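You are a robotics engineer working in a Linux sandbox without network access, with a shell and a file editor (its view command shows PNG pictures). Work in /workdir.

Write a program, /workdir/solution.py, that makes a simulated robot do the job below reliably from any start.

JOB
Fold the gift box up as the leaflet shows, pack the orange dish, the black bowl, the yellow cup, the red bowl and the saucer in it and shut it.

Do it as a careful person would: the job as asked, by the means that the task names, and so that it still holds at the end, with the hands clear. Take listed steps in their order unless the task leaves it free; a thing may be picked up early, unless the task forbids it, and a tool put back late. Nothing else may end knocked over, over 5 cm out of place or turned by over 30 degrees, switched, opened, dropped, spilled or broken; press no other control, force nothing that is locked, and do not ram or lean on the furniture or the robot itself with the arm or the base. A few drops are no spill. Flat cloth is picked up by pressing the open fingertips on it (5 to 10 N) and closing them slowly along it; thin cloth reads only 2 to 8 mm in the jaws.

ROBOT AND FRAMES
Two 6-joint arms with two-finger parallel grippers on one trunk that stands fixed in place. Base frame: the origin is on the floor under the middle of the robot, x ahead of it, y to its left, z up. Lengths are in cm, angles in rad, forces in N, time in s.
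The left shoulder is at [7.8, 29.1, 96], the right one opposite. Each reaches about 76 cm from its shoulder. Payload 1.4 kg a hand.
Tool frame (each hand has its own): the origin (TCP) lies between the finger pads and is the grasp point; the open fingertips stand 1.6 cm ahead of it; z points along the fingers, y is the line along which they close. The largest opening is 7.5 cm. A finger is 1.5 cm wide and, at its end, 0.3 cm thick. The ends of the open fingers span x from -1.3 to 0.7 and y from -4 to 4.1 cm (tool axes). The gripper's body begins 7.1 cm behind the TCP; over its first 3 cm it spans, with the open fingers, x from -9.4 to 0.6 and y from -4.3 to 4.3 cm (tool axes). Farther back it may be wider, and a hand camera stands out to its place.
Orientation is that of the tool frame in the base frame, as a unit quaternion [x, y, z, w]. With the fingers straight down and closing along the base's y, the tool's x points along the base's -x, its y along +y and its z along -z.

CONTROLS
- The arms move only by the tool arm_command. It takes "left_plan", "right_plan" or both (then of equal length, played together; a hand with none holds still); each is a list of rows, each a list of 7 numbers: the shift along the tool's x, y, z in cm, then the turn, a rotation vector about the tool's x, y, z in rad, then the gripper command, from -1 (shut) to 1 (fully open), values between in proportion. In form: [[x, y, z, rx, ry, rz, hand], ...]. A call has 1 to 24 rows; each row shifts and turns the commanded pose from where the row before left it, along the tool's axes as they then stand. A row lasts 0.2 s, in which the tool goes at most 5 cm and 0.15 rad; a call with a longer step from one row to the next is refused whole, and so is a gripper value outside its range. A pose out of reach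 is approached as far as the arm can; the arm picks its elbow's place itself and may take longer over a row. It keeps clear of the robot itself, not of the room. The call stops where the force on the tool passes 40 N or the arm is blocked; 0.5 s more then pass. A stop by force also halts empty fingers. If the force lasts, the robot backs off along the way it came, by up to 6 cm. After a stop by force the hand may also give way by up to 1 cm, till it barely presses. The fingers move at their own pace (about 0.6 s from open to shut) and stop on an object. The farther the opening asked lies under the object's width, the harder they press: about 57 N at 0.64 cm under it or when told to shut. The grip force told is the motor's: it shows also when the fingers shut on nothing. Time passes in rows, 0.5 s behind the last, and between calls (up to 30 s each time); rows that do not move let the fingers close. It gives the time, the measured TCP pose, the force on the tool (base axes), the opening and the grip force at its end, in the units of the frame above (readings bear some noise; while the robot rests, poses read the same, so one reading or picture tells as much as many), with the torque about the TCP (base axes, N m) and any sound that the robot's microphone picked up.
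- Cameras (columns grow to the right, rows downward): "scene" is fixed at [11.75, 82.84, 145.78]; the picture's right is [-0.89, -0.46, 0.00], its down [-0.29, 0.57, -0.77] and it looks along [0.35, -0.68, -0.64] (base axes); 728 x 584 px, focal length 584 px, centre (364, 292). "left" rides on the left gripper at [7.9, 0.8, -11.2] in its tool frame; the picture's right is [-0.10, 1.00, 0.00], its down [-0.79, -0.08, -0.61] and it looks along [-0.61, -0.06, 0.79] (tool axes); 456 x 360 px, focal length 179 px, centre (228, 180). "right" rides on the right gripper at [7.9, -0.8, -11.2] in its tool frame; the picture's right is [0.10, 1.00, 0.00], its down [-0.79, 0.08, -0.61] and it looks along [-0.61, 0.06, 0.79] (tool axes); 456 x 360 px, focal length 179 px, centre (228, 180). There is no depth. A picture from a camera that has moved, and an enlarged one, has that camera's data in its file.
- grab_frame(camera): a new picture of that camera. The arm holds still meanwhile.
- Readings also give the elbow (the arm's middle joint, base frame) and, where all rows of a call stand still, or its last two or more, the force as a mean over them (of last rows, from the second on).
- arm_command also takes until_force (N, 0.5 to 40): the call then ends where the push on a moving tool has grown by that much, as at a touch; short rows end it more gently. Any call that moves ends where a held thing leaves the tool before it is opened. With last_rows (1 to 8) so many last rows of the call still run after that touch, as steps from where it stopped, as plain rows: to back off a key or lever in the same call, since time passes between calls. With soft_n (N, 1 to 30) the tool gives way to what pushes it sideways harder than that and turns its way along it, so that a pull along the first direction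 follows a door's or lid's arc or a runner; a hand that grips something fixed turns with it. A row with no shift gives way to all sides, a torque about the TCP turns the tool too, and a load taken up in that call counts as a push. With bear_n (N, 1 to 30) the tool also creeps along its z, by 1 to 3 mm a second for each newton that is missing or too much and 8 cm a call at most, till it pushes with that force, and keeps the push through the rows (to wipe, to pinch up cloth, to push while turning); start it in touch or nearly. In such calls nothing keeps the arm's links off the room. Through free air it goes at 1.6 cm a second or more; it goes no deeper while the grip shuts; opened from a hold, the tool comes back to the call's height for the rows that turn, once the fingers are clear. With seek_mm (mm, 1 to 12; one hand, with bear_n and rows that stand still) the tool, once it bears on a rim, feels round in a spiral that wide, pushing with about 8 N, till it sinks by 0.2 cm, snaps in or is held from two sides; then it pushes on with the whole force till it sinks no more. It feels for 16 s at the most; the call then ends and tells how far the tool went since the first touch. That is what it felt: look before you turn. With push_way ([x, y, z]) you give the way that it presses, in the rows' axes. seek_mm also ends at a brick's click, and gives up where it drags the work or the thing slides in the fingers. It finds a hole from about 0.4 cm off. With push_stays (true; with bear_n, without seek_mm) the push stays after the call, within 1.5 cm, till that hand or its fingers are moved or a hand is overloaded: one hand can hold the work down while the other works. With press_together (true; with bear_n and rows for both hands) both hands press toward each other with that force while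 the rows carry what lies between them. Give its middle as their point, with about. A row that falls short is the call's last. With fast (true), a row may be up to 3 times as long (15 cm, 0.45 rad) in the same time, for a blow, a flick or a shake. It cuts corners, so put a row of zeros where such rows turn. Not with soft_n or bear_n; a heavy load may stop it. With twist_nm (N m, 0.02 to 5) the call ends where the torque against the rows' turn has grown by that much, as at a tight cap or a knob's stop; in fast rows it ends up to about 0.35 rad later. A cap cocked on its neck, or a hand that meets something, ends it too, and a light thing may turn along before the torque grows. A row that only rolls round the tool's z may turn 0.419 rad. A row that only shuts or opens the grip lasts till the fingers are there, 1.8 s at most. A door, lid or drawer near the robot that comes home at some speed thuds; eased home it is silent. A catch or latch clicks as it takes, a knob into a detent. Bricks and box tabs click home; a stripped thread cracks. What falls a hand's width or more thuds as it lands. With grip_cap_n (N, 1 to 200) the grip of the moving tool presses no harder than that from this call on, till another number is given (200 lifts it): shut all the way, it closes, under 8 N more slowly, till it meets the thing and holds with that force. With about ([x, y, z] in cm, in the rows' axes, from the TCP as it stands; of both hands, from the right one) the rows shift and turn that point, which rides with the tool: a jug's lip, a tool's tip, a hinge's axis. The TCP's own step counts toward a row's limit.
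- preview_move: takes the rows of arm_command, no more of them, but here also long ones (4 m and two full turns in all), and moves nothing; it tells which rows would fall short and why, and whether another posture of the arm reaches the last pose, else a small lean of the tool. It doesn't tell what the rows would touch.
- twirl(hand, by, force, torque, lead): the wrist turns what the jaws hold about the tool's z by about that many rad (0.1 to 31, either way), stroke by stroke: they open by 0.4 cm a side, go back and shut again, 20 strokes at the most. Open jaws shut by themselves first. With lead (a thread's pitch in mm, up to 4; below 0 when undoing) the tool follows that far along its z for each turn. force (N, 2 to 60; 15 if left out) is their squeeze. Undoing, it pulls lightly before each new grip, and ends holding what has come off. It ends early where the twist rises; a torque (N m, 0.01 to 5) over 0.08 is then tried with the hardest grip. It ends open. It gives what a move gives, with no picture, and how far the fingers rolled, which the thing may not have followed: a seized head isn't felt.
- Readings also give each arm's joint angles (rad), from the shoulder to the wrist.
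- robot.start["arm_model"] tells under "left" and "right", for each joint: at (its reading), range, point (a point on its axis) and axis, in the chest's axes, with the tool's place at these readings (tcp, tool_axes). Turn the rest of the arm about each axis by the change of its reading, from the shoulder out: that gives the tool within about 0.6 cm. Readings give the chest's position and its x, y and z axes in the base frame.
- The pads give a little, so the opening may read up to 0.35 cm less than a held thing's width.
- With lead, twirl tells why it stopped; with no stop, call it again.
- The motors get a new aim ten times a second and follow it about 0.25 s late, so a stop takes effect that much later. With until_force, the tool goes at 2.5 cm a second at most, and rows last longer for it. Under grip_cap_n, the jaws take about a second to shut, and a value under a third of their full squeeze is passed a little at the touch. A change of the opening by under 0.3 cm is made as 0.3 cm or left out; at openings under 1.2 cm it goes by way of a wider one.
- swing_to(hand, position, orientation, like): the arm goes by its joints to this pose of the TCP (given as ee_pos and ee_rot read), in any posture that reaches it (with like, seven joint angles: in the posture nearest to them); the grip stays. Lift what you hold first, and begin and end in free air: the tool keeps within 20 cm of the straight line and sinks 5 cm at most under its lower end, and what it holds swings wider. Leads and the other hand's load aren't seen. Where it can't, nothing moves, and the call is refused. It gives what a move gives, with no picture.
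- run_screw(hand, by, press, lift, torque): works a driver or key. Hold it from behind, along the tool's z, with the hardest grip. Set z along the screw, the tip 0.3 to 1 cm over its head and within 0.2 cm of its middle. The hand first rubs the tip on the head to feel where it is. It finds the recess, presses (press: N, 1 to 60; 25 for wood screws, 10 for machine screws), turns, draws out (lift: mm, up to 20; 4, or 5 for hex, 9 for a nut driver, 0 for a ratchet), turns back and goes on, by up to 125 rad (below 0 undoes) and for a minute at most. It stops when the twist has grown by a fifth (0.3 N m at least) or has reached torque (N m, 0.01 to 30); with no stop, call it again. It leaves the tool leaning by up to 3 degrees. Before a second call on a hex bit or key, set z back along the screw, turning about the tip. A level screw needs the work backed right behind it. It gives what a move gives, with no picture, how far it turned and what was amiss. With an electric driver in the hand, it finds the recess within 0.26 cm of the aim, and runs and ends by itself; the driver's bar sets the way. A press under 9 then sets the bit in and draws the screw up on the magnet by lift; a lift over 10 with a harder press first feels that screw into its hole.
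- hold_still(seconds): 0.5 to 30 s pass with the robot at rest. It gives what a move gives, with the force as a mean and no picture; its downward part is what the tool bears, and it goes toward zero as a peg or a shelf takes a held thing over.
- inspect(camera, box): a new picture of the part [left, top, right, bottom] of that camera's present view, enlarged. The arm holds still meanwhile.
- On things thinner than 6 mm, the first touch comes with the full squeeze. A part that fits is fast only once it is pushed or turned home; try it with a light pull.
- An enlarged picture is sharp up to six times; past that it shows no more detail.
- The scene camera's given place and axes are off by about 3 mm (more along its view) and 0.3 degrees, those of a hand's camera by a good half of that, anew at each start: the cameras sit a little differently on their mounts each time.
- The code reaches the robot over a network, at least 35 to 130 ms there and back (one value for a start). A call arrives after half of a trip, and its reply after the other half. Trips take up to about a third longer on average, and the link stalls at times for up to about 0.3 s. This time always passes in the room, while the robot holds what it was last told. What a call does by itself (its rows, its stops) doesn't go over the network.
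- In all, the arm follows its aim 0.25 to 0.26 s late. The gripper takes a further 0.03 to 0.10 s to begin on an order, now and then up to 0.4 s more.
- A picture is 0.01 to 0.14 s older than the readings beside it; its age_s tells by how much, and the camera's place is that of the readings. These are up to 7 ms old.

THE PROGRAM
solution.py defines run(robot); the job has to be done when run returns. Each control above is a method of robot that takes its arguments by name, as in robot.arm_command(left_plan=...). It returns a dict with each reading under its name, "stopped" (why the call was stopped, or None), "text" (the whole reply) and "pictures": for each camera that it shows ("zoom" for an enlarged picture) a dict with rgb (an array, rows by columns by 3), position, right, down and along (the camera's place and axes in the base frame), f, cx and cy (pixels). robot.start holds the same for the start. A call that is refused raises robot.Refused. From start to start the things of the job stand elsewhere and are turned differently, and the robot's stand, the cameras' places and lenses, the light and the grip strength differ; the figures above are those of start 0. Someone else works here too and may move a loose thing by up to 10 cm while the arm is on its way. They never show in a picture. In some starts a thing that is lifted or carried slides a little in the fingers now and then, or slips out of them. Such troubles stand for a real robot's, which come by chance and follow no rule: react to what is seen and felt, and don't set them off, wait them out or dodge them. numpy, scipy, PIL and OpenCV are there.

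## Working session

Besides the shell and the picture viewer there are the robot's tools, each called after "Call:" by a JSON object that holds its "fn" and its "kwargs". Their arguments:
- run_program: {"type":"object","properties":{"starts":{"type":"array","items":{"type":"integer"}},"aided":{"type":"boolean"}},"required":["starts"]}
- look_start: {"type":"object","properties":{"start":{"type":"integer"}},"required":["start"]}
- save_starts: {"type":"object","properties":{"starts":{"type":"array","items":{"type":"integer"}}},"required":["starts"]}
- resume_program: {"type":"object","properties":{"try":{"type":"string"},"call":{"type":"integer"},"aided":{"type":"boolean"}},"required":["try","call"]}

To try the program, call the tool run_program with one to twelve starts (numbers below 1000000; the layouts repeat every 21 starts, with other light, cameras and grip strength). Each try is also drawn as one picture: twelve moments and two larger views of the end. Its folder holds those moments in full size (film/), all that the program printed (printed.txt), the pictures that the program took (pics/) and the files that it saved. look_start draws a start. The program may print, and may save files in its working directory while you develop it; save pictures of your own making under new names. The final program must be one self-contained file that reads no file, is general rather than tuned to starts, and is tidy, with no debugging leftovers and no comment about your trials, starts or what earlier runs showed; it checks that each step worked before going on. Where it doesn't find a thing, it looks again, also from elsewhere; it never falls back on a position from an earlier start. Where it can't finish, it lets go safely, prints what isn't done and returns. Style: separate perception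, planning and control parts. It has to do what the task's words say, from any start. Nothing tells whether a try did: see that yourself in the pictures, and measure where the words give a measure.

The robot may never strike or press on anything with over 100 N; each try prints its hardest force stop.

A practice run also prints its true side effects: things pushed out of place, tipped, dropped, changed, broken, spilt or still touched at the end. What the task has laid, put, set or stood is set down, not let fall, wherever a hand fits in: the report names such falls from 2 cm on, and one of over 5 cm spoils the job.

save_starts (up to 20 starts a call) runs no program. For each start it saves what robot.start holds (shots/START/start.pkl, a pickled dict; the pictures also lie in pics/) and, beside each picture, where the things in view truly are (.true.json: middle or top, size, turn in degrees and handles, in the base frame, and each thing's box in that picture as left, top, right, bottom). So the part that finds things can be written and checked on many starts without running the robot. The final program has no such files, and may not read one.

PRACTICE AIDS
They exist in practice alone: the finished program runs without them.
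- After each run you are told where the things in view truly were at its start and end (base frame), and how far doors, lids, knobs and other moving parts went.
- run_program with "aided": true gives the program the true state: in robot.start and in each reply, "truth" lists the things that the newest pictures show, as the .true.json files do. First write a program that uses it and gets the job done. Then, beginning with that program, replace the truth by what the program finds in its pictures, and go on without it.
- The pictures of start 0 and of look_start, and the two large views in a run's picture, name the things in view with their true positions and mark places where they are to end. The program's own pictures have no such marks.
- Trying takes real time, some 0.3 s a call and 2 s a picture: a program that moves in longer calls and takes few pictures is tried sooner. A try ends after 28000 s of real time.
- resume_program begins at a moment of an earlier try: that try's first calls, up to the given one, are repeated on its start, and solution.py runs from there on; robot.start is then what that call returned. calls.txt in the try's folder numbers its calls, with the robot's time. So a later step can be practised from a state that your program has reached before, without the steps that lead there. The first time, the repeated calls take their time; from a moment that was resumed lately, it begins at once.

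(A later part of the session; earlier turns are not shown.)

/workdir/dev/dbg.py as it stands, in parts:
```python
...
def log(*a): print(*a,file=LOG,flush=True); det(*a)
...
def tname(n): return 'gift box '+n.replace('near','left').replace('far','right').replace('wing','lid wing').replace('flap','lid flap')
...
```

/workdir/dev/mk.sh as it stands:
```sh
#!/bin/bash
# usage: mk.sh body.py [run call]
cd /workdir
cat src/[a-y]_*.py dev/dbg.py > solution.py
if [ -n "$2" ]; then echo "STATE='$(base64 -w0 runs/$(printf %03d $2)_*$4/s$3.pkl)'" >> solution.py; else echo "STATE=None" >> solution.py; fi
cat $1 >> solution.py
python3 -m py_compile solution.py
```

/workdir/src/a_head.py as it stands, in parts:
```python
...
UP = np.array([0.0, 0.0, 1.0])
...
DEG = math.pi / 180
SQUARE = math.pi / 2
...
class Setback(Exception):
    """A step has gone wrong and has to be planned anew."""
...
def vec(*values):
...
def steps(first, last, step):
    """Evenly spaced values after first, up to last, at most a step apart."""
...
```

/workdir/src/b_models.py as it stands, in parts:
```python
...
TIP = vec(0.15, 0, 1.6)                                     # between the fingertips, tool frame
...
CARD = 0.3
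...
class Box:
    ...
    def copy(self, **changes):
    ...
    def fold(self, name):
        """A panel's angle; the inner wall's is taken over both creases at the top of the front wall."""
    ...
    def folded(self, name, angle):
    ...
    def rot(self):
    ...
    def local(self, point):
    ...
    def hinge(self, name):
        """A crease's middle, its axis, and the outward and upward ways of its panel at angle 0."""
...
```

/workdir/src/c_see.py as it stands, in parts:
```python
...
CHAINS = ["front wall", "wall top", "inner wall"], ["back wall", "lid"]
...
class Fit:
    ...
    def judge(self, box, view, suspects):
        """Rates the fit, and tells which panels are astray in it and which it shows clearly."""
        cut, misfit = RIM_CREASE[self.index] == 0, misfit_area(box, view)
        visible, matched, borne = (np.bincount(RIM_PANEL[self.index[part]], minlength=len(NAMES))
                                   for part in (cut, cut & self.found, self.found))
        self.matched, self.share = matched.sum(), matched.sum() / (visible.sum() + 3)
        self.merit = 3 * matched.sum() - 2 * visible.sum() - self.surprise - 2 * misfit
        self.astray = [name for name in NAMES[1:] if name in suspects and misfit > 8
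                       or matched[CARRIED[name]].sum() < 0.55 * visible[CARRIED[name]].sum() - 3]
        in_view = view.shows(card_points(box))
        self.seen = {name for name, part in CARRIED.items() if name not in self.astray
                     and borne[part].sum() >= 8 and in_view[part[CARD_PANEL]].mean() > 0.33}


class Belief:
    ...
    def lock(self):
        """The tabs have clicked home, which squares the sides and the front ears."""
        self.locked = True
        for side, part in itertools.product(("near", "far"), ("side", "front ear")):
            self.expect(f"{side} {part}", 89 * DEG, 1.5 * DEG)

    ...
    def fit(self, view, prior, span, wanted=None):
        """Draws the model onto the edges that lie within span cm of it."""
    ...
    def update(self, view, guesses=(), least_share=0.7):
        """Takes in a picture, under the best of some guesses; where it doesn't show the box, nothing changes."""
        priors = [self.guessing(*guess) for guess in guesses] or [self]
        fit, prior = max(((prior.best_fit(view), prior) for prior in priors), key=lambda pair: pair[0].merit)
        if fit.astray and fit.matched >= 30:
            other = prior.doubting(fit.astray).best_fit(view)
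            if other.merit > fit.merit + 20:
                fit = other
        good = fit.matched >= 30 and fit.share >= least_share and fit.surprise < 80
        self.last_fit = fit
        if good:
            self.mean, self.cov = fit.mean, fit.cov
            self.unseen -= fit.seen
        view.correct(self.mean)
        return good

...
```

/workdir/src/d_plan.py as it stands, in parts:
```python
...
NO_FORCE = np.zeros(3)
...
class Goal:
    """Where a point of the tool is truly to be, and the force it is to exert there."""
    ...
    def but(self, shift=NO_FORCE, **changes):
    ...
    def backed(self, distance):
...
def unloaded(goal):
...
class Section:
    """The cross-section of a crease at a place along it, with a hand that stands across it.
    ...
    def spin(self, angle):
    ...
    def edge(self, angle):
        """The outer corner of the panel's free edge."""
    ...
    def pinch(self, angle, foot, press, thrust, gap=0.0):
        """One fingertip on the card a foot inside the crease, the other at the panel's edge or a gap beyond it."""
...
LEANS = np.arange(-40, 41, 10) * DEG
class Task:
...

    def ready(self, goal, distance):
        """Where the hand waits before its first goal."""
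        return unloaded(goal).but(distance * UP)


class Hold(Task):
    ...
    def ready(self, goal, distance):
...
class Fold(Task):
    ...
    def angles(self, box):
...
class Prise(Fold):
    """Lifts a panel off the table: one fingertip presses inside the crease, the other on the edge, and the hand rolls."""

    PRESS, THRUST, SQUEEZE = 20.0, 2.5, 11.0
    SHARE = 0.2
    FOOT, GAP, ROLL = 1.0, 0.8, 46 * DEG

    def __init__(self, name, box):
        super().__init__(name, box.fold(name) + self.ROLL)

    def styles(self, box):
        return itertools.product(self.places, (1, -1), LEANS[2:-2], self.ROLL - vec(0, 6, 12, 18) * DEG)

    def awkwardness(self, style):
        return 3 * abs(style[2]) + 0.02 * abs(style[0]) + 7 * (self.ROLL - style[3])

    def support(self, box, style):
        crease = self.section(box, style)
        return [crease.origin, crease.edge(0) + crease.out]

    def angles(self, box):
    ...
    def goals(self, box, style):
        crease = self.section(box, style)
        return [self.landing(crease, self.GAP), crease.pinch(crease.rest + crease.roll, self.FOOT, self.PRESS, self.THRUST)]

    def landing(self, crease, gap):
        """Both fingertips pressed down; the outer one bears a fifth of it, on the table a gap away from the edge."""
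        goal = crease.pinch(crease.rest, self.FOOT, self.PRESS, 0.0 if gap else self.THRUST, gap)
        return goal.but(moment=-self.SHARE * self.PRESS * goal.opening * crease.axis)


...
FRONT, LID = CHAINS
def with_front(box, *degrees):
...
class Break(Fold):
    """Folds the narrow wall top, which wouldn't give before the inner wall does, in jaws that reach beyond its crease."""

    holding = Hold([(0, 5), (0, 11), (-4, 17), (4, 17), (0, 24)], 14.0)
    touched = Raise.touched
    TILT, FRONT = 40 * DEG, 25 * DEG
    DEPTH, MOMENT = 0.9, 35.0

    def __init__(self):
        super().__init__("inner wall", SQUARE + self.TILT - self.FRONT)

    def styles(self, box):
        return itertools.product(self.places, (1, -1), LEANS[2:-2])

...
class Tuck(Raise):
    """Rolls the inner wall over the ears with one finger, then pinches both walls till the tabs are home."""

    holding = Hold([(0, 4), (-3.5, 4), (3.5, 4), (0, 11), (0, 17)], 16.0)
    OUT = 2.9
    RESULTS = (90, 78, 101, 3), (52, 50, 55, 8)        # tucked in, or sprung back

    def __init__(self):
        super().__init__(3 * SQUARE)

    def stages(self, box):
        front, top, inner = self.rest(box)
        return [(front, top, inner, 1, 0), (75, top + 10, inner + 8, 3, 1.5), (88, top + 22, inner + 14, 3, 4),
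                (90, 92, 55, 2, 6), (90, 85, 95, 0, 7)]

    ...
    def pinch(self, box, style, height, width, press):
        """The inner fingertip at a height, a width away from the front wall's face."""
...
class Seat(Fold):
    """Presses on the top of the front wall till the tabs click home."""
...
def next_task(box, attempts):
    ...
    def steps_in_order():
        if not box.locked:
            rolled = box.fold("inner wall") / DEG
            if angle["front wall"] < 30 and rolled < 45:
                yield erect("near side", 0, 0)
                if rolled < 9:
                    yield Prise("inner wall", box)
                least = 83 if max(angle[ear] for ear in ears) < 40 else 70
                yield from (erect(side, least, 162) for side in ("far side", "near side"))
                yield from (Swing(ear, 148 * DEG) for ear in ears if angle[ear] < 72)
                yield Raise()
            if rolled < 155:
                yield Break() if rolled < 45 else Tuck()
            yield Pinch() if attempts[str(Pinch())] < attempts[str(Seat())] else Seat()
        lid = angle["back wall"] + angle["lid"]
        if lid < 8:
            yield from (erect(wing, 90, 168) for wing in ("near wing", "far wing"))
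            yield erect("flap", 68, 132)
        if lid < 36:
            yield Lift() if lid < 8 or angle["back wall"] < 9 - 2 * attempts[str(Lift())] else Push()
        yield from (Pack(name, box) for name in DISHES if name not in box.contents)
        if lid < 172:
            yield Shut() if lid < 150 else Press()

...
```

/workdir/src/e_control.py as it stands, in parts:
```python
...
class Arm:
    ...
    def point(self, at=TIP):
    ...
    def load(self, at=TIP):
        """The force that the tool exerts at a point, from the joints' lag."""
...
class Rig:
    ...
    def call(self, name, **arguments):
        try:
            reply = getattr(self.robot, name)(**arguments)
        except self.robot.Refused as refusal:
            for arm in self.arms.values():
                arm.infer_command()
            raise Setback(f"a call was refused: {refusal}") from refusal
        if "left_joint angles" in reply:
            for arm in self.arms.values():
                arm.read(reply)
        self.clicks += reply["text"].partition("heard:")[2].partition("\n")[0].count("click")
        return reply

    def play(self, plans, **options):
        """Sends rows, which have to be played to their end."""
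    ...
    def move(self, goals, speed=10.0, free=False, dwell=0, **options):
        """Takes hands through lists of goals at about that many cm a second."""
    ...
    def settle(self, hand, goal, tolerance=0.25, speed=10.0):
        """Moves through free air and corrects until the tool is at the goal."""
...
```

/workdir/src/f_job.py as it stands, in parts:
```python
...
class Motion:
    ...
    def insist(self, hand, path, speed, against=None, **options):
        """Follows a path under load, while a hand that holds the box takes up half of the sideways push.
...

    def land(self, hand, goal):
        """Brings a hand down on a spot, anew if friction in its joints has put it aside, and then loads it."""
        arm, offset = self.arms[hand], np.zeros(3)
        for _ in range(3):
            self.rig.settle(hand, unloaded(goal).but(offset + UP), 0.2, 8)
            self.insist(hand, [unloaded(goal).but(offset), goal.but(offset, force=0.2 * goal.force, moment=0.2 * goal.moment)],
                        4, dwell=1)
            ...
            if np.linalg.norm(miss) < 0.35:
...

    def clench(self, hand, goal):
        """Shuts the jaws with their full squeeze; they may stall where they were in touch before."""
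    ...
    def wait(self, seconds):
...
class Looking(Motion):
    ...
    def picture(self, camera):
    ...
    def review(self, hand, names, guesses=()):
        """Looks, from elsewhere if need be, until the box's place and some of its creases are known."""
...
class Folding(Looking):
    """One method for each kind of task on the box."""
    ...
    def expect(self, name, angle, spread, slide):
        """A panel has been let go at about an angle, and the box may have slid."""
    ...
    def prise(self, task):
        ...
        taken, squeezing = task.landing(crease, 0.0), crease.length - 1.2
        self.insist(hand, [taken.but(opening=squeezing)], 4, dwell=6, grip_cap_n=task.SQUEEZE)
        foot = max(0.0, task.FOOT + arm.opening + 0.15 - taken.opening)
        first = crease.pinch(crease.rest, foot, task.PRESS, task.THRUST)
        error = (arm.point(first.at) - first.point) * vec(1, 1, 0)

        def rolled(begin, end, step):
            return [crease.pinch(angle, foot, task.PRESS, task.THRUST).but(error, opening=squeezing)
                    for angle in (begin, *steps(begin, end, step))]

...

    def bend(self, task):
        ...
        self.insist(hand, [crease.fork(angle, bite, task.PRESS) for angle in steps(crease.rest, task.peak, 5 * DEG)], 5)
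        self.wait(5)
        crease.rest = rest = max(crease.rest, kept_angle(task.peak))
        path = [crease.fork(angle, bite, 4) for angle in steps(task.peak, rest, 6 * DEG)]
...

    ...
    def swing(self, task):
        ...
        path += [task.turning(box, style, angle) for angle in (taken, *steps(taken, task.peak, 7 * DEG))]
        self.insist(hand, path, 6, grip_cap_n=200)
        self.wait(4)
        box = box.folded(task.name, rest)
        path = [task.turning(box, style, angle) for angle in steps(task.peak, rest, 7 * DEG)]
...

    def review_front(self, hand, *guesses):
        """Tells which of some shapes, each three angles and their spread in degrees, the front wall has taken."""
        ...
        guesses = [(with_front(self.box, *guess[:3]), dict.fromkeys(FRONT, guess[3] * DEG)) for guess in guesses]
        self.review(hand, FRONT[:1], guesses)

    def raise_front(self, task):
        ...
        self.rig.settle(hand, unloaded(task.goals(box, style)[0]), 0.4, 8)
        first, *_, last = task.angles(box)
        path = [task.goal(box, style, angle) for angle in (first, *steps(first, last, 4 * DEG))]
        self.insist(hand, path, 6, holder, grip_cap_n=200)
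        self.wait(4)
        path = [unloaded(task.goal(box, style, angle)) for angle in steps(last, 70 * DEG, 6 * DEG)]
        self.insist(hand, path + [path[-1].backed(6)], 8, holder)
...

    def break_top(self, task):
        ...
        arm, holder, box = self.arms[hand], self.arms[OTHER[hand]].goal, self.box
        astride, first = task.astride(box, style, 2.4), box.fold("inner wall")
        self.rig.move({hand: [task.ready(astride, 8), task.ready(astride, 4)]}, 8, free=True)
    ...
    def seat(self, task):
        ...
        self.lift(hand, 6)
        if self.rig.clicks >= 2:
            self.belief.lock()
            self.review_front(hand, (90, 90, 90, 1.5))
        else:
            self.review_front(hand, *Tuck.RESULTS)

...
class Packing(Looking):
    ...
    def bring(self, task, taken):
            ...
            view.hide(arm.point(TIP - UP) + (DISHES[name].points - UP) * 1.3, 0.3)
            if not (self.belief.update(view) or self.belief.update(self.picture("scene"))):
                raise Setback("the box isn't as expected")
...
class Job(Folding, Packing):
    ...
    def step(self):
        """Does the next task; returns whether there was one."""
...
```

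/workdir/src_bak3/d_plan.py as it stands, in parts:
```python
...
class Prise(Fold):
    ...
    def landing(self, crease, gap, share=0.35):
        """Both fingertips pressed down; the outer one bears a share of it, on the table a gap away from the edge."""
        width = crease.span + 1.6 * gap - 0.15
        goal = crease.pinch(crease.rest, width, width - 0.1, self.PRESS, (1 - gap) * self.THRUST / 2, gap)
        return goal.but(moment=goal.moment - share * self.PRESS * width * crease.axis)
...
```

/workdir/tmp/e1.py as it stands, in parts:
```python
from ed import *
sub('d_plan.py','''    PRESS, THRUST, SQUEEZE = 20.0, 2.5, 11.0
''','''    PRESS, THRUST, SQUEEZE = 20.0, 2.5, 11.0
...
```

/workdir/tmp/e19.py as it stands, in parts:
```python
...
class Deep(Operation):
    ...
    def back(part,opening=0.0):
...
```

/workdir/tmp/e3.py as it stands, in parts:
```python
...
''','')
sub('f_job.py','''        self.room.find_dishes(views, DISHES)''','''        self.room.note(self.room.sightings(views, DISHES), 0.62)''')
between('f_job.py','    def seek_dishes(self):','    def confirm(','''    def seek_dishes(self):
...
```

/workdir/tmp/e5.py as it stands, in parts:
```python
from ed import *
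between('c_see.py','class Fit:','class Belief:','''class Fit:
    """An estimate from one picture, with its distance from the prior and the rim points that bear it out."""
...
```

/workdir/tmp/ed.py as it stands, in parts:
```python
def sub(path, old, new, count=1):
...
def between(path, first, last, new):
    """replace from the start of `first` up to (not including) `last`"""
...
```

```bash
cd /workdir; cp -r src src_bak6; cat > tmp/e4.py <<'E'
from ed import *
# --- prise
sub('d_plan.py','''    PRESS, THRUST, SQUEEZE = 20.0, 2.5, 11.0
    SHARE = 0.2
    FOOT, GAP, ROLL = 1.0, 0.8, 46 * DEG

    def __init__(self, name, box):
        super().__init__(name, box.fold(name) + self.ROLL)
''','''    FOOT, GAP, ROLL = 1.0, 0.8, 46 * DEG

    def __init__(self, name, box):
        """The fingers need more force at a panel that points away from the robot."""
        super().__init__(name, box.fold(name) + self.ROLL)
        away = box.hinge(name)[2][0] > 0.6
        self.press, self.thrust, self.squeeze, self.share = (22.0, 4.5, 13.0, 0.36) if away else (20.0, 2.5, 11.0, 0.2)
''')
sub('d_plan.py','''crease.pinch(crease.rest + crease.roll, self.FOOT, self.PRESS, self.THRUST)]''','''crease.pinch(crease.rest + crease.roll, self.FOOT, self.press, self.thrust)]''')
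sub('d_plan.py','''the outer one bears a fifth of it, on the table a gap away from the edge."""
        goal = crease.pinch(crease.rest, self.FOOT, self.PRESS, 0.0 if gap else self.THRUST, gap)
        return goal.but(moment=-self.SHARE * self.PRESS * goal.opening * crease.axis)''','''the outer one bears a share of it, on the table a gap away from the edge."""
        goal = crease.pinch(crease.rest, self.FOOT, self.press, 0.0 if gap else self.thrust, gap)
        return goal.but(moment=-self.share * self.press * goal.opening * crease.axis)''')
sub('f_job.py','grip_cap_n=task.SQUEEZE','grip_cap_n=task.squeeze')
sub('f_job.py','crease.pinch(crease.rest, foot, task.PRESS, task.THRUST)','crease.pinch(crease.rest, foot, task.press, task.thrust)')
sub('f_job.py','crease.pinch(angle, foot, task.PRESS, task.THRUST)','crease.pinch(angle, foot, task.press, task.thrust)')
# --- pursue
sub('f_job.py','''    def land(self, hand, goal):''','''    def pursue(self, hand, path, ways, offset=NO_FORCE, against=None):
        """Follows a path at an offset, which grows till the tool is at the end along some base axes; returns it."""
        arm, end = self.arms[hand], path[-1]
        for _ in range(3):
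            self.insist(hand, [goal.but(offset) for goal in path], 5, against, dwell=1, grip_cap_n=200)
            lag = (end.point - arm.point(end.at)) * ways
            offset, path = np.clip(offset + lag, -3.5, 3.5), [end]
            if np.linalg.norm(lag) < 0.5:
                break
        return offset

    def land(self, hand, goal):''')
sub('f_job.py','''        self.insist(hand, path, 6, grip_cap_n=200)
        self.wait(4)
        box = box.folded(task.name, rest)''','''        self.pursue(hand, path, vec(1, 1, 0))
        self.wait(4)
        box = box.folded(task.name, rest)''')
# --- tuck
sub('f_job.py','''        first, *_, last = task.angles(box)
        path = [task.goal(box, style, angle) for angle in (first, *steps(first, last, 4 * DEG))]
        self.insist(hand, path, 5, holder, grip_cap_n=200)
        self.insist(hand, [path[-1].but(opening=0.0)], 5, holder, dwell=4)
''','''        first, offset = task.angles(box)[0], NO_FORCE
        for begin, end in itertools.pairwise([first] + [mark for mark in task.MARKS if mark > first]):
            path = [task.goal(box, style, angle) for angle in (begin, *steps(begin, end, 4 * DEG))]
            offset = self.pursue(hand, path, UP, offset, holder)
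        self.insist(hand, [path[-1].but(offset, opening=0.0)], 5, holder, dwell=4)
''')
sub('d_plan.py','''    OUT = 2.9
    RESULTS''','''    OUT = 2.9
    MARKS = vec(185, 205, 225, 245, 270) * DEG         # where the hand has to catch up before its jaws close on
    RESULTS''')
sub('d_plan.py','if rolled < 155:','if rolled < 140:')
# --- break
between('d_plan.py','    TILT, FRONT = 40 * DEG','    def ready(self, goal, distance):\n        return goal.backed(distance).but(opening=4.4)','''    TILT, FRONT = 130 * DEG, 25 * DEG       # of the jaws and of the front wall to the table, in the end
    DEPTH, MOMENT = 0.9, 35.0

    def __init__(self):
        super().__init__("inner wall", self.TILT - self.FRONT)

    def styles(self, box):
        return itertools.product(self.places, (1, -1), LEANS[2:-2])

    def support(self, box, style):
        return [box.point((x, -8, 0)) for x in (-4, 4)]

    def outcome(self, box):
        return with_front(box, 32, 54, 12)

    def stages(self, box):
        """Pairs of the jaws' and the front wall's angles."""
        front = box.fold("front wall")
        tilt = front + box.fold("inner wall")
        return [(tilt, front)] + [(tilt, self.FRONT) for tilt in np.linspace(tilt + 10 * DEG, self.TILT, 3)]

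    def shape(self, box, tilt, front):
        return box.copy(**{"front wall": front, "wall top": tilt - front - box.angles["inner wall"]})

    def shapes(self, box):
        return [self.shape(box, *stage) for stage in self.stages(box)]

    def front_at(self, box, point):
        """The front wall's angle when the inner fingertip is at a point."""
        at, _, out, up = box.hinge("front wall")
        return math.atan2((point - at) @ up, (point - at) @ out) - 2 * DEG

    def goal(self, box, style, tilt, front, moment=MOMENT):
        """The inner fingertip under the crease, the jaws at an angle to the front wall, which they hold back."""
        crease = Section(self.shape(box, tilt, front), "wall top", *style)
        depth = np.interp((tilt - front) / DEG, (50, 80), (self.DEPTH, 0.15))
        return Goal(crease.origin + CARD / 2 * crease.up - depth * crease.out + crease.corner * UP,
                    crease.spin(tilt - front - SQUARE) @ crease.upright, TIP - crease.outer * 0.3, 0.0,
                    -moment / 5.1 * crease.up, moment * crease.axis)

    def astride(self, box, style, opening):
        goal = self.goal(box, style, *self.stages(box)[0], 0.0)
        return goal.but(at=TIP + 1.7 * (goal.at - TIP), opening=opening)

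    def goals(self, box, style):
        return [self.astride(box, style, 2.4)] + [self.goal(box, style, *stage) for stage in self.stages(box)[1:]]

''')
between('f_job.py','        astride, first = task.astride(box, style, 2.4)','        self.wait(5)\n        path = [task.astride(task.outcome','''        astride, (tilt, front), moment = task.astride(box, style, 2.4), task.stages(box)[0], task.MOMENT
        self.rig.move({hand: [task.ready(astride, 8), task.ready(astride, 4)]}, 8, free=True)
        self.rig.settle(hand, astride.backed(1.5), 0.15, 8)
        self.insist(hand, [astride], 4, dwell=1)
        self.clench(hand, task.goal(box, style, tilt, front, 0.0))
        if arm.opening < 0.1:
            raise Setback("the jaws have missed the inner wall")
        front, at_peak = task.front_at(box, arm.point(arm.goal.at)), 0
        for _ in range(12):
            tilt = min(tilt + 15 * DEG * (front < 45 * DEG), task.TILT)
            aim = max(task.FRONT, front - 15 * DEG)
            self.insist(hand, [task.goal(box, style, tilt, aim, moment)], 5, holder, dwell=1)
            front = task.front_at(box, arm.point(arm.goal.at))
            moment = float(np.clip(moment + 0.8 * (front - aim) / DEG, 15, 90))
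            at_peak += tilt == task.TILT
            if at_peak == 3 or front > SQUARE:
                break
''')
# --- clicks
sub('e_control.py','''.count("click")
''','''.count("click")
        if self.clicks >= 2 and not self.belief.locked:
            self.belief.lock()
''')
sub('c_see.py','''which squares the sides and the front ears."""
        self.locked = True
        for side, part in itertools.product(("near", "far"), ("side", "front ear")):
            self.expect(f"{side} {part}", 89 * DEG, 1.5 * DEG)''','''which squares the front wall, the sides and the front ears."""
        self.locked = True
        for name in CHAINS[0] + ["near side", "far side", "near front ear", "far front ear"]:
            self.expect(name, 89.5 * DEG, 1.5 * DEG)''')
sub('f_job.py','''        self.review(hand, FRONT[:1], guesses)''','''        self.review(hand, FRONT[:1], () if self.belief.locked else guesses)''')
sub('f_job.py','''        if self.rig.clicks >= 2:
            self.belief.lock()
            self.review_front(hand, (90, 90, 90, 1.5))
        else:
            self.review_front(hand, *Tuck.RESULTS)''','''        self.review_front(hand, *Tuck.RESULTS)''')
# --- doubting
sub('c_see.py','''        self.matched, self.share = matched.sum(), matched.sum() / (visible.sum() + 3)''','''        self.matched, self.share, self.misfit = matched.sum(), matched.sum() / (visible.sum() + 3), misfit''')
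sub('c_see.py','''            if other.merit > fit.merit + 20:''','''            if other.merit > fit.merit + 20 and other.matched - other.misfit > fit.matched - fit.misfit + 10:''')
# --- bring
sub('f_job.py','''self.belief.update(view) or self.belief.update(self.picture("scene"))''','''self.belief.update(view, (), 0.55) or self.belief.update(self.picture("scene"))''')
E
cd tmp && python3 e4.py && cd .. && dev/mk.sh tmp/empty.py && OMP_NUM_THREADS=1 python3 tmp/p1.py q 1 18; cat src/d_plan2.py | sed -n 1,388p
```

```text
1 [47.  8.] Pr1.8 Be0.2 Pr1.1 [38,0,-10] Pr1.5 Be0.1 Fl0.6 Fl0.8 Sw0.4 Sw0.5 Sw0.1 Sw0.5 [38,0,0] Ra0.4 Br0.4 Tu0.0 Se0.0 [47,-12,30] Pr0.6 Be0.0 Fl0.8 Pr0.8 Be0.0 Fl0.7 [38,0,-10] Pr0.8 Be0.1 Fl0.7 Li0.2 Pu0.0 o0.1 b0.2 y0.2 r0.3 s0.5 Sh0.0 55s
18 [52.  3.] Pr1.2 [41,4,10] Be0.0 Pr0.6 Pr2.3 Be0.1 Fl0.6 Fl1.0 Sw0.1 Sw0.7 Sw0.1 Sw0.5 Ra0.2 Br0.4 Tu0.0 Se0.0 [56,-8,40] Pr0.5 Be0.0 Fl0.8 Pr0.8 Be0.0 Fl0.7 [44,0,0] Pr0.8 Be0.1 Fl0.7 Li0.4 Pu0.0 o0.1 b0.2 y1.4 r0.2 s0.5 Sh0.0 49s


# ======================================================================================
# Planning: reach, clearance, routes and the place of the box
# ======================================================================================
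# A margin is positive when all is well; one unit is about a centimetre or a tenth of a radian.

HAND_PLANES = [np.unique(ConvexHull(part).equations.round(5), axis=0) for part in hand_hulls(0.0)[4:]]
PLATFORM_FRONT, PLATFORM_TOP = 16.3, 89.0
BENT_ELBOW = 0.68
AMPLE = 1.5


def strain(margin):
    """What a short margin costs."""
    return np.where(margin > 0, np.maximum(0, AMPLE - margin) ** 2 / AMPLE, math.inf)


def raised_points(box, touched=()):
    """Points of the card and the contents that stand above the table, and which of them lie on certain panels."""
    points = np.vstack([card_points(box)] + [box.point(spot) + DISHES[name].points for name, spot in box.contents.items()])
    gripped = np.zeros(len(points), bool)
    gripped[:len(CARD_PANEL)] = np.isin(CARD_PANEL, [NAMES.index(name) for name in touched])
    raised = points[:, 2] > TABLE + 0.6
    return points[raised], gripped[raised]


def hand_margin(goal, points, gripped):
    """Clearance of the hand from the table and from points, of which some may be between the jaws."""
    local = (points - goal.tcp) @ goal.rot
    from_finger = np.column_stack([local[:, 0], np.abs(local[:, 1]) - goal.opening / 2, local[:, 2]])[~gripped]
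    margin = AMPLE
    for k, planes in enumerate(HAND_PLANES):
        near = from_finger if k < 4 else local
        if len(near):
            margin = min(margin, (near @ planes[:, :3].T + planes[:, 3]).max(1).min() - (0.1 if k < 3 else 0.5))
    for k, hull in enumerate(hand_hulls(goal.opening)):
        if k not in (0, 4):
            margin = min(margin, (hull @ goal.rot[2]).min() + goal.tcp[2] - TABLE - (0.4 if k in (1, 5) else 1.0))
    return margin


def posture_margin(q):
    return np.minimum(10 * joint_margin(q) - 1, np.nan_to_num(10 * (q[..., 2] - BENT_ELBOW), nan=-9))


def balls_gap(first, second):
    """The least gap between two sets of balls, for any leading axes."""
    (a, radii), (b, other_radii) = first, second
    squares = dot(a, a)[..., None] + dot(b, b)[..., None, :] - 2 * a @ b.swapaxes(-1, -2)
    return (np.sqrt(np.maximum(squares, 0)) - radii[:, None] - other_radii).min((-1, -2))


def platform_margin(balls):
    centres, radii = balls
    beyond = np.maximum(centres[..., [0, 2]] - vec(PLATFORM_FRONT, PLATFORM_TOP), 0)
    return (np.linalg.norm(beyond, axis=-1) - radii)[..., :-4].min(-1) - 1.5


def place_rotations(places):
    out, side = arm_plane(places[:, 2])
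    return np.stack([out, side, 0 * out + UP], -1)


def at_places(points, places):
    """Points of a box that stands at the origin, for each of many places (rows of x, y and yaw)."""
    return points @ place_rotations(places).swapaxes(1, 2) + (places * vec(1, 1, 0))[:, None]


def path_between(start, end):
    count = np.linalg.norm((end - start) * vec(1, 1, 20)) + 1
    return start + steps(0, 1, 1 / count)[:, None] * (end - start)


class Way:
    """One hand and one style for a task, with the goals for a box that stands at the origin."""

    def __init__(self, hand, style, goals, support, cost, tall):
        self.hand, self.style, self.support, self.cost, self.tall = hand, style, np.array(support), cost, tall
        self.opening = max(goal.opening for goal in goals)
        self.tcps, self.rots, self.points, self.forces, self.moments = (
            np.array([getattr(goal, key) for goal in goals]) for key in ("tcp", "rot", "point", "force", "moment"))


class Planner:
    DRAG_COST, PARK_COST, RETRY_COST, CLOSED = 1.5, 1.5, 0.6, 30.0
    GRID = np.stack(np.meshgrid(np.arange(26, 57, 3), np.arange(-24, 13, 4), np.arange(-40, 41, 10) * DEG,
                                indexing="ij"), -1)

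    def __init__(self, room):
        self.room = room
        self.maps = {}
        self.attempts, self.tried = Counter(), Counter()    # of tasks, and of their ways
        self.here = Counter()                               # of tasks since the box was last moved

    # ---- One task ----

    def room_margin(self, balls):
        centres, radii = balls
        return np.minimum(platform_margin(balls), (self.room.leaflet_distance(centres) - radii).min(-1) - 0.5)

    def in_the_way(self, balls, names):
        """For each dish, whether an arm comes too near it; the last axes of the balls are goal, ball and place."""
        centres, radii = balls
        return [(self.room.dish_distance(name, centres) - radii).min((-1, -2)) < 0.8 for name in names]

    def ways(self, task, box, shapes, shifts=()):
        """The ways in which a hand keeps clear of the box itself, the least awkward first."""
        box = box.placed(0, 0, 0)
        clouds = [raised_points(shape.placed(0, 0, 0), task.touched) for shape in shapes]
        points = clouds[0][0]
        tall = cKDTree(points) if len(clouds) == 1 and (points[:, 2] > TABLE + 10).any() else None
        ways = []
        for style in task.styles(box):
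            goals = task.goals(box, style)
            margin = task.brush + min(hand_margin(goal, *cloud) for goal, cloud in zip(itertools.cycle(goals), clouds))
            cost = task.awkwardness(style) + strain(margin)
            if margin > 0:
                support = task.support(box, style)
                for shifted in (box.placed(*shift) for shift in shifts):
                    goals, support = goals + task.goals(shifted, style), support + task.support(shifted, style)
                ways += [Way(hand, style, goals, support, cost + self.RETRY_COST * self.tried[str(task), hand, str(style)], tall)
                         for hand in task.hands]
        return sorted(ways, key=lambda way: way.cost)

    def note(self, task):
        """Should a task be needed again, other ways and places than those it has had are the better."""
        self.attempts[str(task)] += 1
        if isinstance(task, (Drag, Slide)):
            self.here.clear()
        else:
            self.here[str(task)] += 1
            self.tried[str(task), task.way.hand, str(task.way.style)] += 1

    def rate(self, way, places, index, dishes=()):
        """Of the places with some indices, those where a way is open; its cost and the arm's balls there.

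        The balls are those of the arm as it lies and as it is commanded.
        """
        rots = place_rotations(places[index])
        q = inverse(way.hand, at_places(way.tcps, places[index]), rots[:, None] @ way.rots)
        margin = np.minimum(posture_margin(q).min(1),
                            self.room.table_margin(at_places(way.support, places[index])).min(1) * 2 - 2)
        index, rots, q, margin = (array[margin > 0] for array in (index, rots, q, margin))
        if len(index) == 0:
            return index, margin, None
        lag = give(way.hand, q, at_places(way.points, places[index]), way.forces @ rots.swapaxes(1, 2),
                   way.moments @ rots.swapaxes(1, 2))
        lying, commanded = (arm_balls(way.hand, posture, way.opening) for posture in (q, q + lag))
        margins = [10 * joint_margin(q + lag), 20 * (0.28 - np.linalg.norm(lag[..., 3:], axis=-1)),
                   5 * (1.25 - overreach(way.hand, q, lag)), self.room_margin(lying), platform_margin(commanded)]
        if way.tall:
            local = (lying[0][..., -10:, :] - (places[index] * vec(1, 1, 0))[:, None, None]) @ rots[:, None]
            margins.append((way.tall.query(local, distance_upper_bound=10)[0] - lying[1][-10:]).min(-1))
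        cost = way.cost + strain(np.minimum(margin, np.min(margins, (0, 2))))
        cost = cost + self.PARK_COST * 2 * sum(self.in_the_way(lying, dishes))
        return index, cost, (np.concatenate([lying[0], commanded[0]], 2), np.tile(lying[1], 2))

    def best(self, task, box, places, depth, dishes=()):
        """For each place the least cost of a task, with the worker's and the holder's way.

        Holders are sought for that many of each hand's best ways.
        """
        shapes, everywhere = task.shapes(box), np.arange(len(places))
        costs = {hand: np.full((len(places), depth), math.inf) for hand in HANDS}
        workers = {hand: np.full((len(places), depth), None) for hand in HANDS}
        centres = {}
        for way in self.ways(task, box, shapes, task.shifts):
            known = costs[way.hand]
            index, cost, balls = self.rate(way, places, everywhere[known.max(1) > way.cost], dishes)
            better = cost < known[index].max(1)
            if better.any():
                slots = index[better], known[index[better]].argmax(1)
                centres.setdefault(way.hand, np.zeros((*known.shape, *balls[0].shape[1:])))[slots] = balls[0][better]
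                known[slots], workers[way.hand][slots] = cost[better], way
        total, chosen = np.full(len(places), math.inf), np.full((len(places), 2), None)

        def offer(index, cost, hand, holder):
            better = cost.min(1) < total[index]
            index, slots = index[better], cost[better].argmin(1)
            total[index], chosen[index, 0], chosen[index, 1] = cost[better].min(1), workers[hand][index, slots], holder

        if not task.holding:
            for hand in HANDS:
                offer(everywhere, costs[hand], hand, None)
        for holder in self.ways(task.holding, box, shapes, task.shifts) if task.holding else ():
            hand = OTHER[holder.hand]
            index, cost, balls = self.rate(holder, places, everywhere[costs[hand].min(1) + holder.cost < total], dishes)
            if len(index):
                gaps = balls_gap((centres[hand][index], balls[1]), (balls[0][:, None], balls[1])).min(-1)
                offer(index, costs[hand][index] + cost[:, None] + strain(gaps / 2 - 1.2), hand, holder)
        return total, chosen

    def choose(self, task, box):
        """Gives a task its best way where the box stands; returns the cost."""
        cost, chosen = self.best(task, box, box.place[None], 12 if task.holding else 1, list(self.room.dishes))
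        task.way, task.holder = chosen[0]
        return cost[0]

    def by_grip(self, task, box):
        """The best cost and way of grasping a dish, for each hand and grip."""
        others, found = [name for name in self.room.dishes if name != task.name], {}
        for way in self.ways(task, box, task.shapes(box)):
            key = way.hand, task.grip(way.style)
            if way.cost < found.get(key, [math.inf])[0]:
                cost = self.rate(way, box.place[None], np.arange(1), others)[1].min(initial=math.inf)
                if cost < found.get(key, [math.inf])[0]:
                    found[key] = cost, way
        return found

    def choose_transfer(self, task, box):
        """Gives a task that moves a dish its best ways of taking it and of putting it down; returns the cost."""
        takes = self.by_grip(task.taking(box, self.room.dishes[task.name]), box)
        puts = self.by_grip(task, box)
        options = [(takes[key][0] + puts[key][0], takes[key][1], puts[key][1]) for key in takes if key in puts]
        cost, task.taken, task.way = min(options, key=lambda row: row[0], default=(math.inf, None, None))
        return cost

    def parking(self, name, box, path=()):
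        """The task of putting a dish within easy reach, clear of the box where it is and where it will go."""
        card = at_places(card_points(box.placed(0, 0, 0))[::3], np.array([box.place, *path]))
        spots = level_grid(vec(45, 0, TABLE), (24, 66), 2.0).reshape(-1, 3)
        clearance = cKDTree(card.reshape(-1, 3)[:, :2]).query(spots[:, :2])[0] - DISHES[name].radius
        margins = [clearance - 3, self.room.table_margin(spots) - 4.5, self.room.leaflet_distance(spots) - 9,
                   np.linalg.norm(spots - self.room.dishes[name], axis=1) - 5]
        margins += [self.room.dish_distance(other, spots) - 6.5 for other in self.room.dishes if other != name]
        chosen = []
        for hand in HANDS:
            merit = (np.minimum(clearance, 14) - 0.3 * np.abs(np.linalg.norm((spots - arm_base(hand))[:, :2], axis=1) - 42)
                     - 0.06 * np.linalg.norm(spots - self.room.dishes[name], axis=1))
            merit[np.min(margins, 0) < 0] = -math.inf
            for _ in range(2):
                if merit.max() > -math.inf:
                    chosen.append(spots[merit.argmax()])
                    merit[np.linalg.norm(spots - chosen[-1], axis=1) < 8] = -math.inf
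        for kind in (Park, Draw):
            task = kind(name, [box.local(spot) for spot in chosen])
            if self.choose_transfer(task, box) < math.inf:
                return task
        raise Failed(f"the {name} can't be moved")

    # ---- The whole job ----

    def remaining(self, box):
        """The tasks that are left, each with the box as it should be by then."""
        tasks = []
        while task := next_task(box, self.attempts):
            if isinstance(task, Pack) and task.name in self.room.dishes:
                task.hands = [min(HANDS, key=lambda hand: np.linalg.norm(self.room.dishes[task.name] - arm_base(hand)))]
            tasks.append((task, box))
            box = task.outcome(box)
        return tasks

    def standing_room(self, box, places):
        """Where the box has its floor on the table and is clear of the leaflet and the robot."""
        floor = np.column_stack([PANELS["floor"].outline, [TABLE] * 4])
        card = at_places(card_points(box.placed(0, 0, 0))[::5], places)
        return ((self.room.table_margin(at_places(floor, places)).min(1) > 0.8)
                & (self.room.leaflet_distance(card).min(1) > 1.5) & (card[..., 0].min(1) > PLATFORM_FRONT + 1))

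    def cost_map(self, task, box, anew=False):
        """A task's cost at each place of the grid, with a share of the cost round it, as the box may slide."""
        key = str(task), tuple(task.hands)
        if anew or key not in self.maps:
            places = self.GRID.reshape(-1, 3)
            cost, free = np.full(len(places), self.CLOSED), self.standing_room(box, places)
            cost[free] = np.minimum(self.best(task, box, places[free], 2 if task.holding else 1)[0], self.CLOSED)
            around = uniform_filter(np.minimum(cost, cost.min() + 5).reshape(self.GRID.shape[:3]), 3, mode="nearest")
            self.maps[key] = cost + 0.3 * np.maximum(0, around.ravel() - cost)
        return self.maps[key]

    def swept_dishes(self, box, path):
        """The dishes that the box would meet on a path, or that its raised lid would keep the hands from."""
        card = at_places(card_points(box.placed(0, 0, 0))[::2], path[::-2])
        berth = np.full(card.shape[:2], 2.5)
        berth[0, card[0, :, 2] > TABLE + 8] = 9.0
        return [name for name in self.room.dishes if (self.room.dish_distance(name, card * vec(1, 1, 0)) < berth).any()]

    def dragging(self, box, path):
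        """The cost and the task of taking the box along a path of places."""
        task = Slide() if box.locked else Drag()
        task.path = path
        task.shifts = (path[[len(path) // 2, -1]] - box.place) @ box.rot
        return self.choose(task, box), task

    def relocation(self, box, tasks, cost_here):
        """The task of moving the box, if the rest of the job is the easier for it."""
        places, later = self.GRID.reshape(-1, 3), 0.0
        for task, shape in tasks[:0:-1]:
            later = later + self.cost_map(task, shape)
            later = np.minimum(later, later.min() + self.DRAG_COST + 1)
        apart = np.linalg.norm((places - box.place) * vec(1, 1, 20), axis=1)
        now = self.cost_map(*tasks[0], anew=cost_here > 2.5)
        failures = self.here[str(tasks[0][0])]
        best_total, best = min(cost_here + failures, self.CLOSED + 5) + (later + 0 * apart)[apart.argmin()], None
        totals = np.where((apart > 2 + failures) & (now < self.CLOSED), now + later + self.DRAG_COST + 0.04 * apart, math.inf)
        options = []
        for k in np.argsort(totals)[:120]:
            path = path_between(box.place, places[k])
            if totals[k] < best_total and self.standing_room(box, path[len(path) // 2:]).all():
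                options.append((totals[k] + self.PARK_COST * len(self.swept_dishes(box, path)), path))
        for total, path in sorted(options, key=lambda row: row[0])[:20]:
            if total + 0.5 < best_total:
                cost, task = self.dragging(box, path)
                if total + cost / 2 < best_total:
                    best_total, best = total + cost / 2, task
        return best

    def plan(self, box):
        """The next task with its ways: one of the job's, or moving the box or a dish to make room for it."""
        tasks = self.remaining(box)
        if not tasks:
            return None
        task = tasks[0][0]
        cost = self.choose(task, box)
        drag = self.relocation(box, tasks, cost)
        if drag:
            for name in self.swept_dishes(box, drag.path):
                return self.parking(name, box, drag.path)
            task = drag
        elif cost == math.inf:
            raise Failed(f"no hand can {task}")
        elif isinstance(task, Pack):
            return task if self.choose_transfer(task, box) < cost + 4 else self.parking(task.name, box)
        elif isinstance(task, Lift):
            for name in self.swept_dishes(Push().outcome(box), box.place[None]):
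                return self.parking(name, box)
        for way in filter(None, (task.way, task.holder)):
            balls = self.rate(way, box.place[None], np.arange(1))[2]
            lying = balls[0][:, :, :len(balls[1]) // 2], balls[1][:len(balls[1]) // 2]
            for name, near in zip(self.room.dishes, self.in_the_way(lying, self.room.dishes)):
                if near[0]:
                    return self.parking(name, box, drag.path if drag else ())
        return task

    # ---- Routes and lookouts ----

    def clearance(self, hand, opening, box, other_balls, held=None):
        """A function that tells how clear of everything an arm is in its postures."""
        tree = cKDTree(np.vstack([raised_points(box)[0], box.point((0, 0, 0))]))

        def margins(q):
            centres, radii = balls = arm_balls(hand, q, opening)
            distances = [centres[..., 2] - TABLE, tree.query(centres, distance_upper_bound=15)[0]]
            distances += [self.room.dish_distance(name, centres) for name in self.room.dishes if name != held]
            return np.min([self.room_margin(balls), (np.min(distances, 0) - radii).min(-1),
                           balls_gap(balls, other_balls) - 2], 0)

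        return margins

    def route(self, hand, start, end, margins):
        """Goals that take a hand from one posture to another, clear of everything."""
        def lifted(q, height):
            tcp, rot = forward(hand, q)
            raised = inverse(hand, tcp + height * UP, rot)
            return raised if posture_margin(raised) > -0.5 else q - vec(0, height / 50, 0, 0, 0, 0)

        if joint_margin(end) < -0.05:
            raise Setback(f"the {hand} hand's goal is out of reach")
        generator = np.random.default_rng(0)
        ends = np.minimum(margins(np.array([start, end])), 2.5) - 0.3
        for attempt in range(600):
            height = (0, 4, 8, 14, 20)[attempt % 5]
            vias = [start, lifted(start, height), lifted(end, height), end]
            if attempt >= 5:
                via = (vias[1] + vias[2]) / 2 + generator.normal(size=6) * min(0.6, 0.1 + attempt / 300)
                if posture_margin(via) < 0:
                    continue
                vias.insert(2, via)
            path = np.array([a + part * (b - a) for a, b in zip(vias, vias[1:])
                             for part in steps(0, 1, 0.07 / (np.abs((b - a) * vec(1, 1, 1, 0.6, 0.6, 0.6)).max() + 1e-6))])
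            tcps, rots = forward(hand, path)
            wanted = np.min([ends[k] + 0.3 * np.linalg.norm(tcps - forward(hand, q)[0], axis=1)
                             for k, q in enumerate((start, end))], 0)
            if (margins(path) >= np.minimum(wanted, 2.5)).all():
                return [Goal(tcp + rot @ TIP, rot) for tcp, rot in zip(tcps, rots)]
        raise Setback(f"no clear route for the {hand} hand")

    def lookout(self, hand, target, bearing, margins):
        """A goal from which the hand's camera sees a point, if it can from a bearing off the arm's own."""
        own = math.atan2(*(target - arm_base(hand))[1::-1])
        for distance, part, lean in itertools.product((33, 40, 48), (1, 0.5, 0), vec(0, 15, -15, 30, 45) * DEG):
            rot = rz(own + part * bearing) @ ry(-lean) @ DOWN
            goal = Goal(target, rot, CAMERA_PLACE + distance * CLEAR_SIGHT, FULL_OPENING)
            q = inverse(hand, goal.tcp, rot)
            if posture_margin(q) > 0.5 and margins(q) > 3:
                return goal.but(point=goal.tcp + rot @ TIP, at=TIP)
        return None
```

```bash
cd /workdir; for s in 7 13 18; do grep -E "^[0-9]+ (Raise|Break|Tuck|Pinch|Seat)" runs/078_start$s/log.txt | cut -c1-110 | head -12; echo; done; cat tmp/lay.py | head -20; cat tmp/empty.py
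```

```text
322 Raise iw r(1.5,1.0,0.2) 48s 44,-1,6(e0.4) fw 44/46 wt 6±5/1 iw 24±3/26  
343 Break iw r(1.5,1.0,0.2) 43s 44,-1,6(e0.5) fw 32/33 wt 54±6/55 iw 12±8/9  
362 Tuck iw r(0.0,1.0,0.0) 45s 44,-0,6(e0.5) fw 46/42 wt 39±6/64 iw 43±3/18  
379 Tuck iw r(-1.5,1.0,0.0) 46s 44,1,6(e0.7) fw 89/90 wt 83/70 iw 106/109  
397 Seat iw r(0.0,-1.0,0.0) 21s 44,0,6(e0.4) fw 90/90 wt 82/70 iw 106/108  
405 Pinch iw r(0.0,1.0,0.0) 22s 44,1,6(e0.7) fw 88/90 wt 83/70 iw 106/109  
428 Tuck iw r(1.5,1.0,0.3) 48s 54,-8,24(e0.4) fw 89/90 wt 80/77 iw 103/102  nofit[437]
450 Seat iw r(-3.0,-1.0,0.0) 21s 54,-8,24(e0.4) fw 90/89 wt 90/89 iw 90/90  

281 Raise iw r(-1.5,1.0,0.0) 32s 36,-1,-18(e0.1) fw 47/46 wt 7±4/1 iw 24±4/28  
295 Break iw r(-1.5,1.0,0.2) 43s 36,-1,-18(e0.1) fw 30/30 wt 55±6/58 iw 12±8/11  
316 Tuck iw r(-1.5,1.0,0.0) 48s 36,-1,-19(e0.3) fw 89/90 wt 83/70 iw 106/108  
337 Seat iw l(0.0,1.0,0.0) 23s 36,-1,-18(e0.1) fw 90/90 wt 78/70 iw 101/108  
347 Pinch iw r(0.0,1.0,0.0) 38s 36,-1,-19(e0.2) fw 88/90 wt 83/73 iw 106/106  
359 Seat iw r(0.0,-1.0,0.0) 19s 36,-1,-19(e0.1) fw 89/89 wt 90/90 iw 90/89  

257 Raise iw r(-1.5,1.0,-0.2) 31s 40,2,-8(e0.1) fw 45/44 wt 6±5/3 iw 24±4/26  
271 Break iw r(-1.5,1.0,0.3) 32s 40,2,-8(e0.4) fw 43/94 wt 8±4/26 iw 25/0 nfe 86/120 ffe 79/114  
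298 Break iw r(1.5,1.0,0.3) 84s 40,10,-6(e0.3) fw 62/62 wt 21±13/9 iw 1±3/11 nfe 73/86 fs 76/68  nofit[320, 32
373 Break iw r(1.5,1.0,0.2) 47s 41,2,-2(e0.1) fw 28/28 wt 55±6/58 iw 12±8/11  
393 Tuck iw r(0.0,1.0,0.0) 54s 41,2,-2(e0.2) fw 65/64 wt 29±12/68 iw 68±3/18  
411 Tuck iw r(-1.5,1.0,0.0) 41s 41,2,-1(e0.3) fw 88/90 wt 83/70 iw 106/108  
428 Seat iw r(0.0,-1.0,0.0) 21s 41,2,-2(e0.1) fw 90/90 wt 83/70 iw 106/108 nfe 82/90 ffe 100/90  
436 Pinch iw r(0.0,1.0,0.0) 23s 41,2,-1(e0.2) fw 97/90 wt 83/70 iw 106/108 nfe 82/90 ffe 99/90  
447 Seat iw r(-3.0,-1.0,0.0) 20s 41,2,-1(e0.0) fw 90/90 wt 83/70 iw 106/108 nfe 82/90 ffe 99/90  
456 Pinch iw r(-1.5,1.0,0.0) 25s 41,2,-1(e0.1) fw 90/90 wt 81/70 iw 104/109 nfe 82/90 ffe 98/90  
482 Tuck iw r(0.0,1.0,0.3) 30s 49,-12,25(e0.2) fw 90/90 wt 39±7/70 iw 113/107  
492 Tuck iw r(0.0,1.0,0.2) 39s 49,-12,25(e0.1) fw 50/49 wt 52±6/54 iw 57±5/62 ffe 98/85  

LAY=[(51,4,8),(47,8,-1),(40,-2,-11),(51,-5,6),(45,-2,-14),(30,-4,22),(50,-12,6),(48,-10,-12),(48,4,33),(44,-7,12),(40,-16,5),(52,-9,19),(29,-5,-2),(47,-9,11),(48,-16,-15),(49,-5,7),(42,-15,-4),(50,-9,-16),(52,3,25),(45,-2,-13),(47,-17,-2)]
def layout(job):
    b=job.box; return int(np.argmin([np.linalg.norm((vec(*l)-vec(b.x,b.y,D(b.yaw)))*vec(1,1,.5)) for l in LAY]))
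def drive(job,until):
    while not until():
        try:
            if not job.step(): return
        except Setback as e: log('  ! outer',e); job.doubts=list(job.doubts or [])
```

```bash
cd /workdir; cat > tmp/x12.py <<'E'
def pk(job,tag,hand):
    f={}
    for c in(hand,'scene'):
        if not all(tname(n) in f for n in FRONT): job.rig.call('grab_frame',camera=c); f.update(job.rig.robot.fresh)
    a=job.arms[hand]; b=job.box; p=b.local(a.point(a.goal.at)); F=b.rot.T@a.load(a.goal.at)
    log(f"   {tag}",','.join(f"{f[tname(n)]['now']:.1f}" if tname(n) in f else '?' for n in FRONT),f"y{p[1]:.1f} z{p[2]:.1f} o{a.opening:.2f} S{a.squeeze:.0f} F{F[1]:.0f},{F[2]:.0f}")
    return f[tname('wall top')]['now'] if tname('wall top') in f else 0
def pw(self,task,box,holder=None):
    hand,style=task.way.hand,task.way.style
    for cap,press in ((8,10),(14,16),(20,22)):
        top=task.pinch(box,style,2.8,2.2,0)
        self.rig.settle(hand,top,0.3,6)
        top=task.pinch(box,style,2.8,1.0,0).but(opening=0.0)
        self.insist(hand,[top],4,holder,dwell=8,grip_cap_n=cap); pk(self,f'cap{cap} shut',hand)
        low=task.pinch(box,style,0.9,1.0,press).but(opening=0.0)
        self.insist(hand,[top.but(force=-0.5*press*UP),low],3,holder,dwell=3); pk(self,'down',hand)
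        path=[low.but(opening=o) for o in (1.2,1.6,2.2)]
        self.insist(hand,path+[unloaded(path[-1])],3,holder,dwell=2,grip_cap_n=200)
        if pk(self,'open',hand)>74: break
    self.insist(hand,[unloaded(path[-1]).but(8*UP)],7)
Folding.pinch_walls=pw
def main(job):
    job.planner.attempts[str(Seat())]=1
    job.step()
E
dev/mk.sh tmp/x12.py 78 397 start7
```

```text
(no output)
```

Call:
{"fn": "resume_program", "kwargs": {"try": "078_start7", "call": 397, "aided": true}}

```text
start 7: the program ran to its end; ended at 978 s after 13 calls; force stops 1, the hardest at 40 N; side effects: none; picture: runs/079_start7/film.png
truly, at the start (base frame, cm): gift box middle [47.8, -10.0, 74.1], turned -12.0 degrees; orange dish middle [39.1, -42.6, 74.9], turned -115.0 degrees; gift box inside top [47.9, -9.9, 74.3], turned -12.0 degrees; black bowl middle [55.9, -36.4, 75.0], turned 75.0 degrees; yellow cup middle [67.1, -33.5, 75.1], turned -34.0 degrees; red bowl middle [43.3, 27.8, 75.0], turned -89.0 degrees; saucer middle [57.6, 35.1, 74.8], turned 13.0 degrees; gift box left back ear middle [39.7, 3.1, 74.1], turned to 0.0 degrees (shut 90.0, open 0.0); gift box left side middle [37.4, -7.8, 74.1], turned to -0.0 degrees (shut 90.0, open 0.0); gift box left lid wing middle [43.1, 13.8, 74.1], turned to 0.0 degrees (shut 90.0, open 0.0); gift box back wall middle [50.2, 0.9, 74.1], turned to -0.0 degrees (shut 90.0, open 0.0); gift box lid middle [52.4, 11.4, 74.1], turned to 0.0 degrees (shut 90.0, open 0.0); gift box left front ear middle [35.0, -18.8, 74.1], turned to -0.0 degrees (shut 90.0, open 0.0); gift box inner wall middle [44.3, -26.6, 74.1], turned to -0.0 degrees (shut 90.0, open 0.0); gift box lid flap middle [54.6, 21.4, 74.1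], turned to 0.0 degrees (shut 90.0, open 0.0); gift box wall top middle [44.9, -23.8, 74.1], turned to -0.0 degrees (shut 90.0, open 0.0)
truly, at the end (base frame, cm): gift box middle [43.5, 0.2, 74.1], turned 6.0 degrees; orange dish middle [39.1, -42.6, 74.9], turned -115.0 degrees; gift box inside top [43.5, 0.3, 74.3], turned 6.0 degrees; black bowl middle [55.9, -36.4, 75.0], turned 75.0 degrees; yellow cup middle [67.1, -33.5, 75.1], turned -34.0 degrees; red bowl middle [49.7, 49.3, 75.0], turned 34.0 degrees; saucer middle [57.6, 35.1, 74.8], turned 13.0 degrees; gift box wall top middle [44.4, -8.1, 79.3], turned to 81.3 degrees (shut 90.0, open 0.0); gift box inner wall middle [44.3, -7.8, 76.8], turned to 97.8 degrees (shut 90.0, open 0.0); gift box front wall middle [44.4, -8.5, 76.7], turned to 89.5 degrees (shut 90.0, open 0.0); gift box left front ear middle [39.1, -8.7, 76.8], turned to 89.6 degrees (shut 90.0, open 0.0); gift box right side middle [51.6, 1.0, 76.7], turned to 88.8 degrees (shut 90.0, open 0.0); gift box left side middle [35.3, -0.7, 76.7], turned to 88.8 degrees (shut 90.0, open 0.0); gift box right back ear middle [47.9, 9.3, 76.8], turned to 83.2 degrees (shut 90.0, open 0.0); gift box left back ear middle [37.2, 8.4, 76.8], turned to 80.2 degrees (shut 90.0, open 0.0); gift box back wall middle [42.3, 11.3, 74.1], turned to 0.0 degrees (shut 90.0, open 0.0)
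truly, parts that move: gift box left back ear turns from 90 (shut) to 0 (open) degrees: 0 at the start, -8.3 to 140.2 on the way, 80.2 at the end; gift box left side turns from 90 (shut) to 0 (open) degrees: -0 at the start, -0 to 140.1 on the way, 88.8 at the end; gift box left lid wing turns from 90 (shut) to 0 (open) degrees: 0 at the start, 0 to 0.5 on the way, 0.4 at the end; gift box back wall turns from 90 (shut) to 0 (open) degrees: -0 at the start, -1.7 to 0.8 on the way, 0 at the end; gift box lid turns from 90 (shut) to 0 (open) degrees: 0 at the start, -0.4 to 0.4 on the way, 0 at the end; gift box left front ear turns from 90 (shut) to 0 (open) degrees: -0 at the start, -8 to 146.3 on the way, 89.6 at the end; gift box inner wall turns from 90 (shut) to 0 (open) degrees: -0 at the start, -0.1 to 110.5 on the way, 97.8 at the end; gift box lid flap turns from 90 (shut) to 0 (open) degrees: 0 at the start, 0 to 0.5 on the way, 0.5 at the end
```

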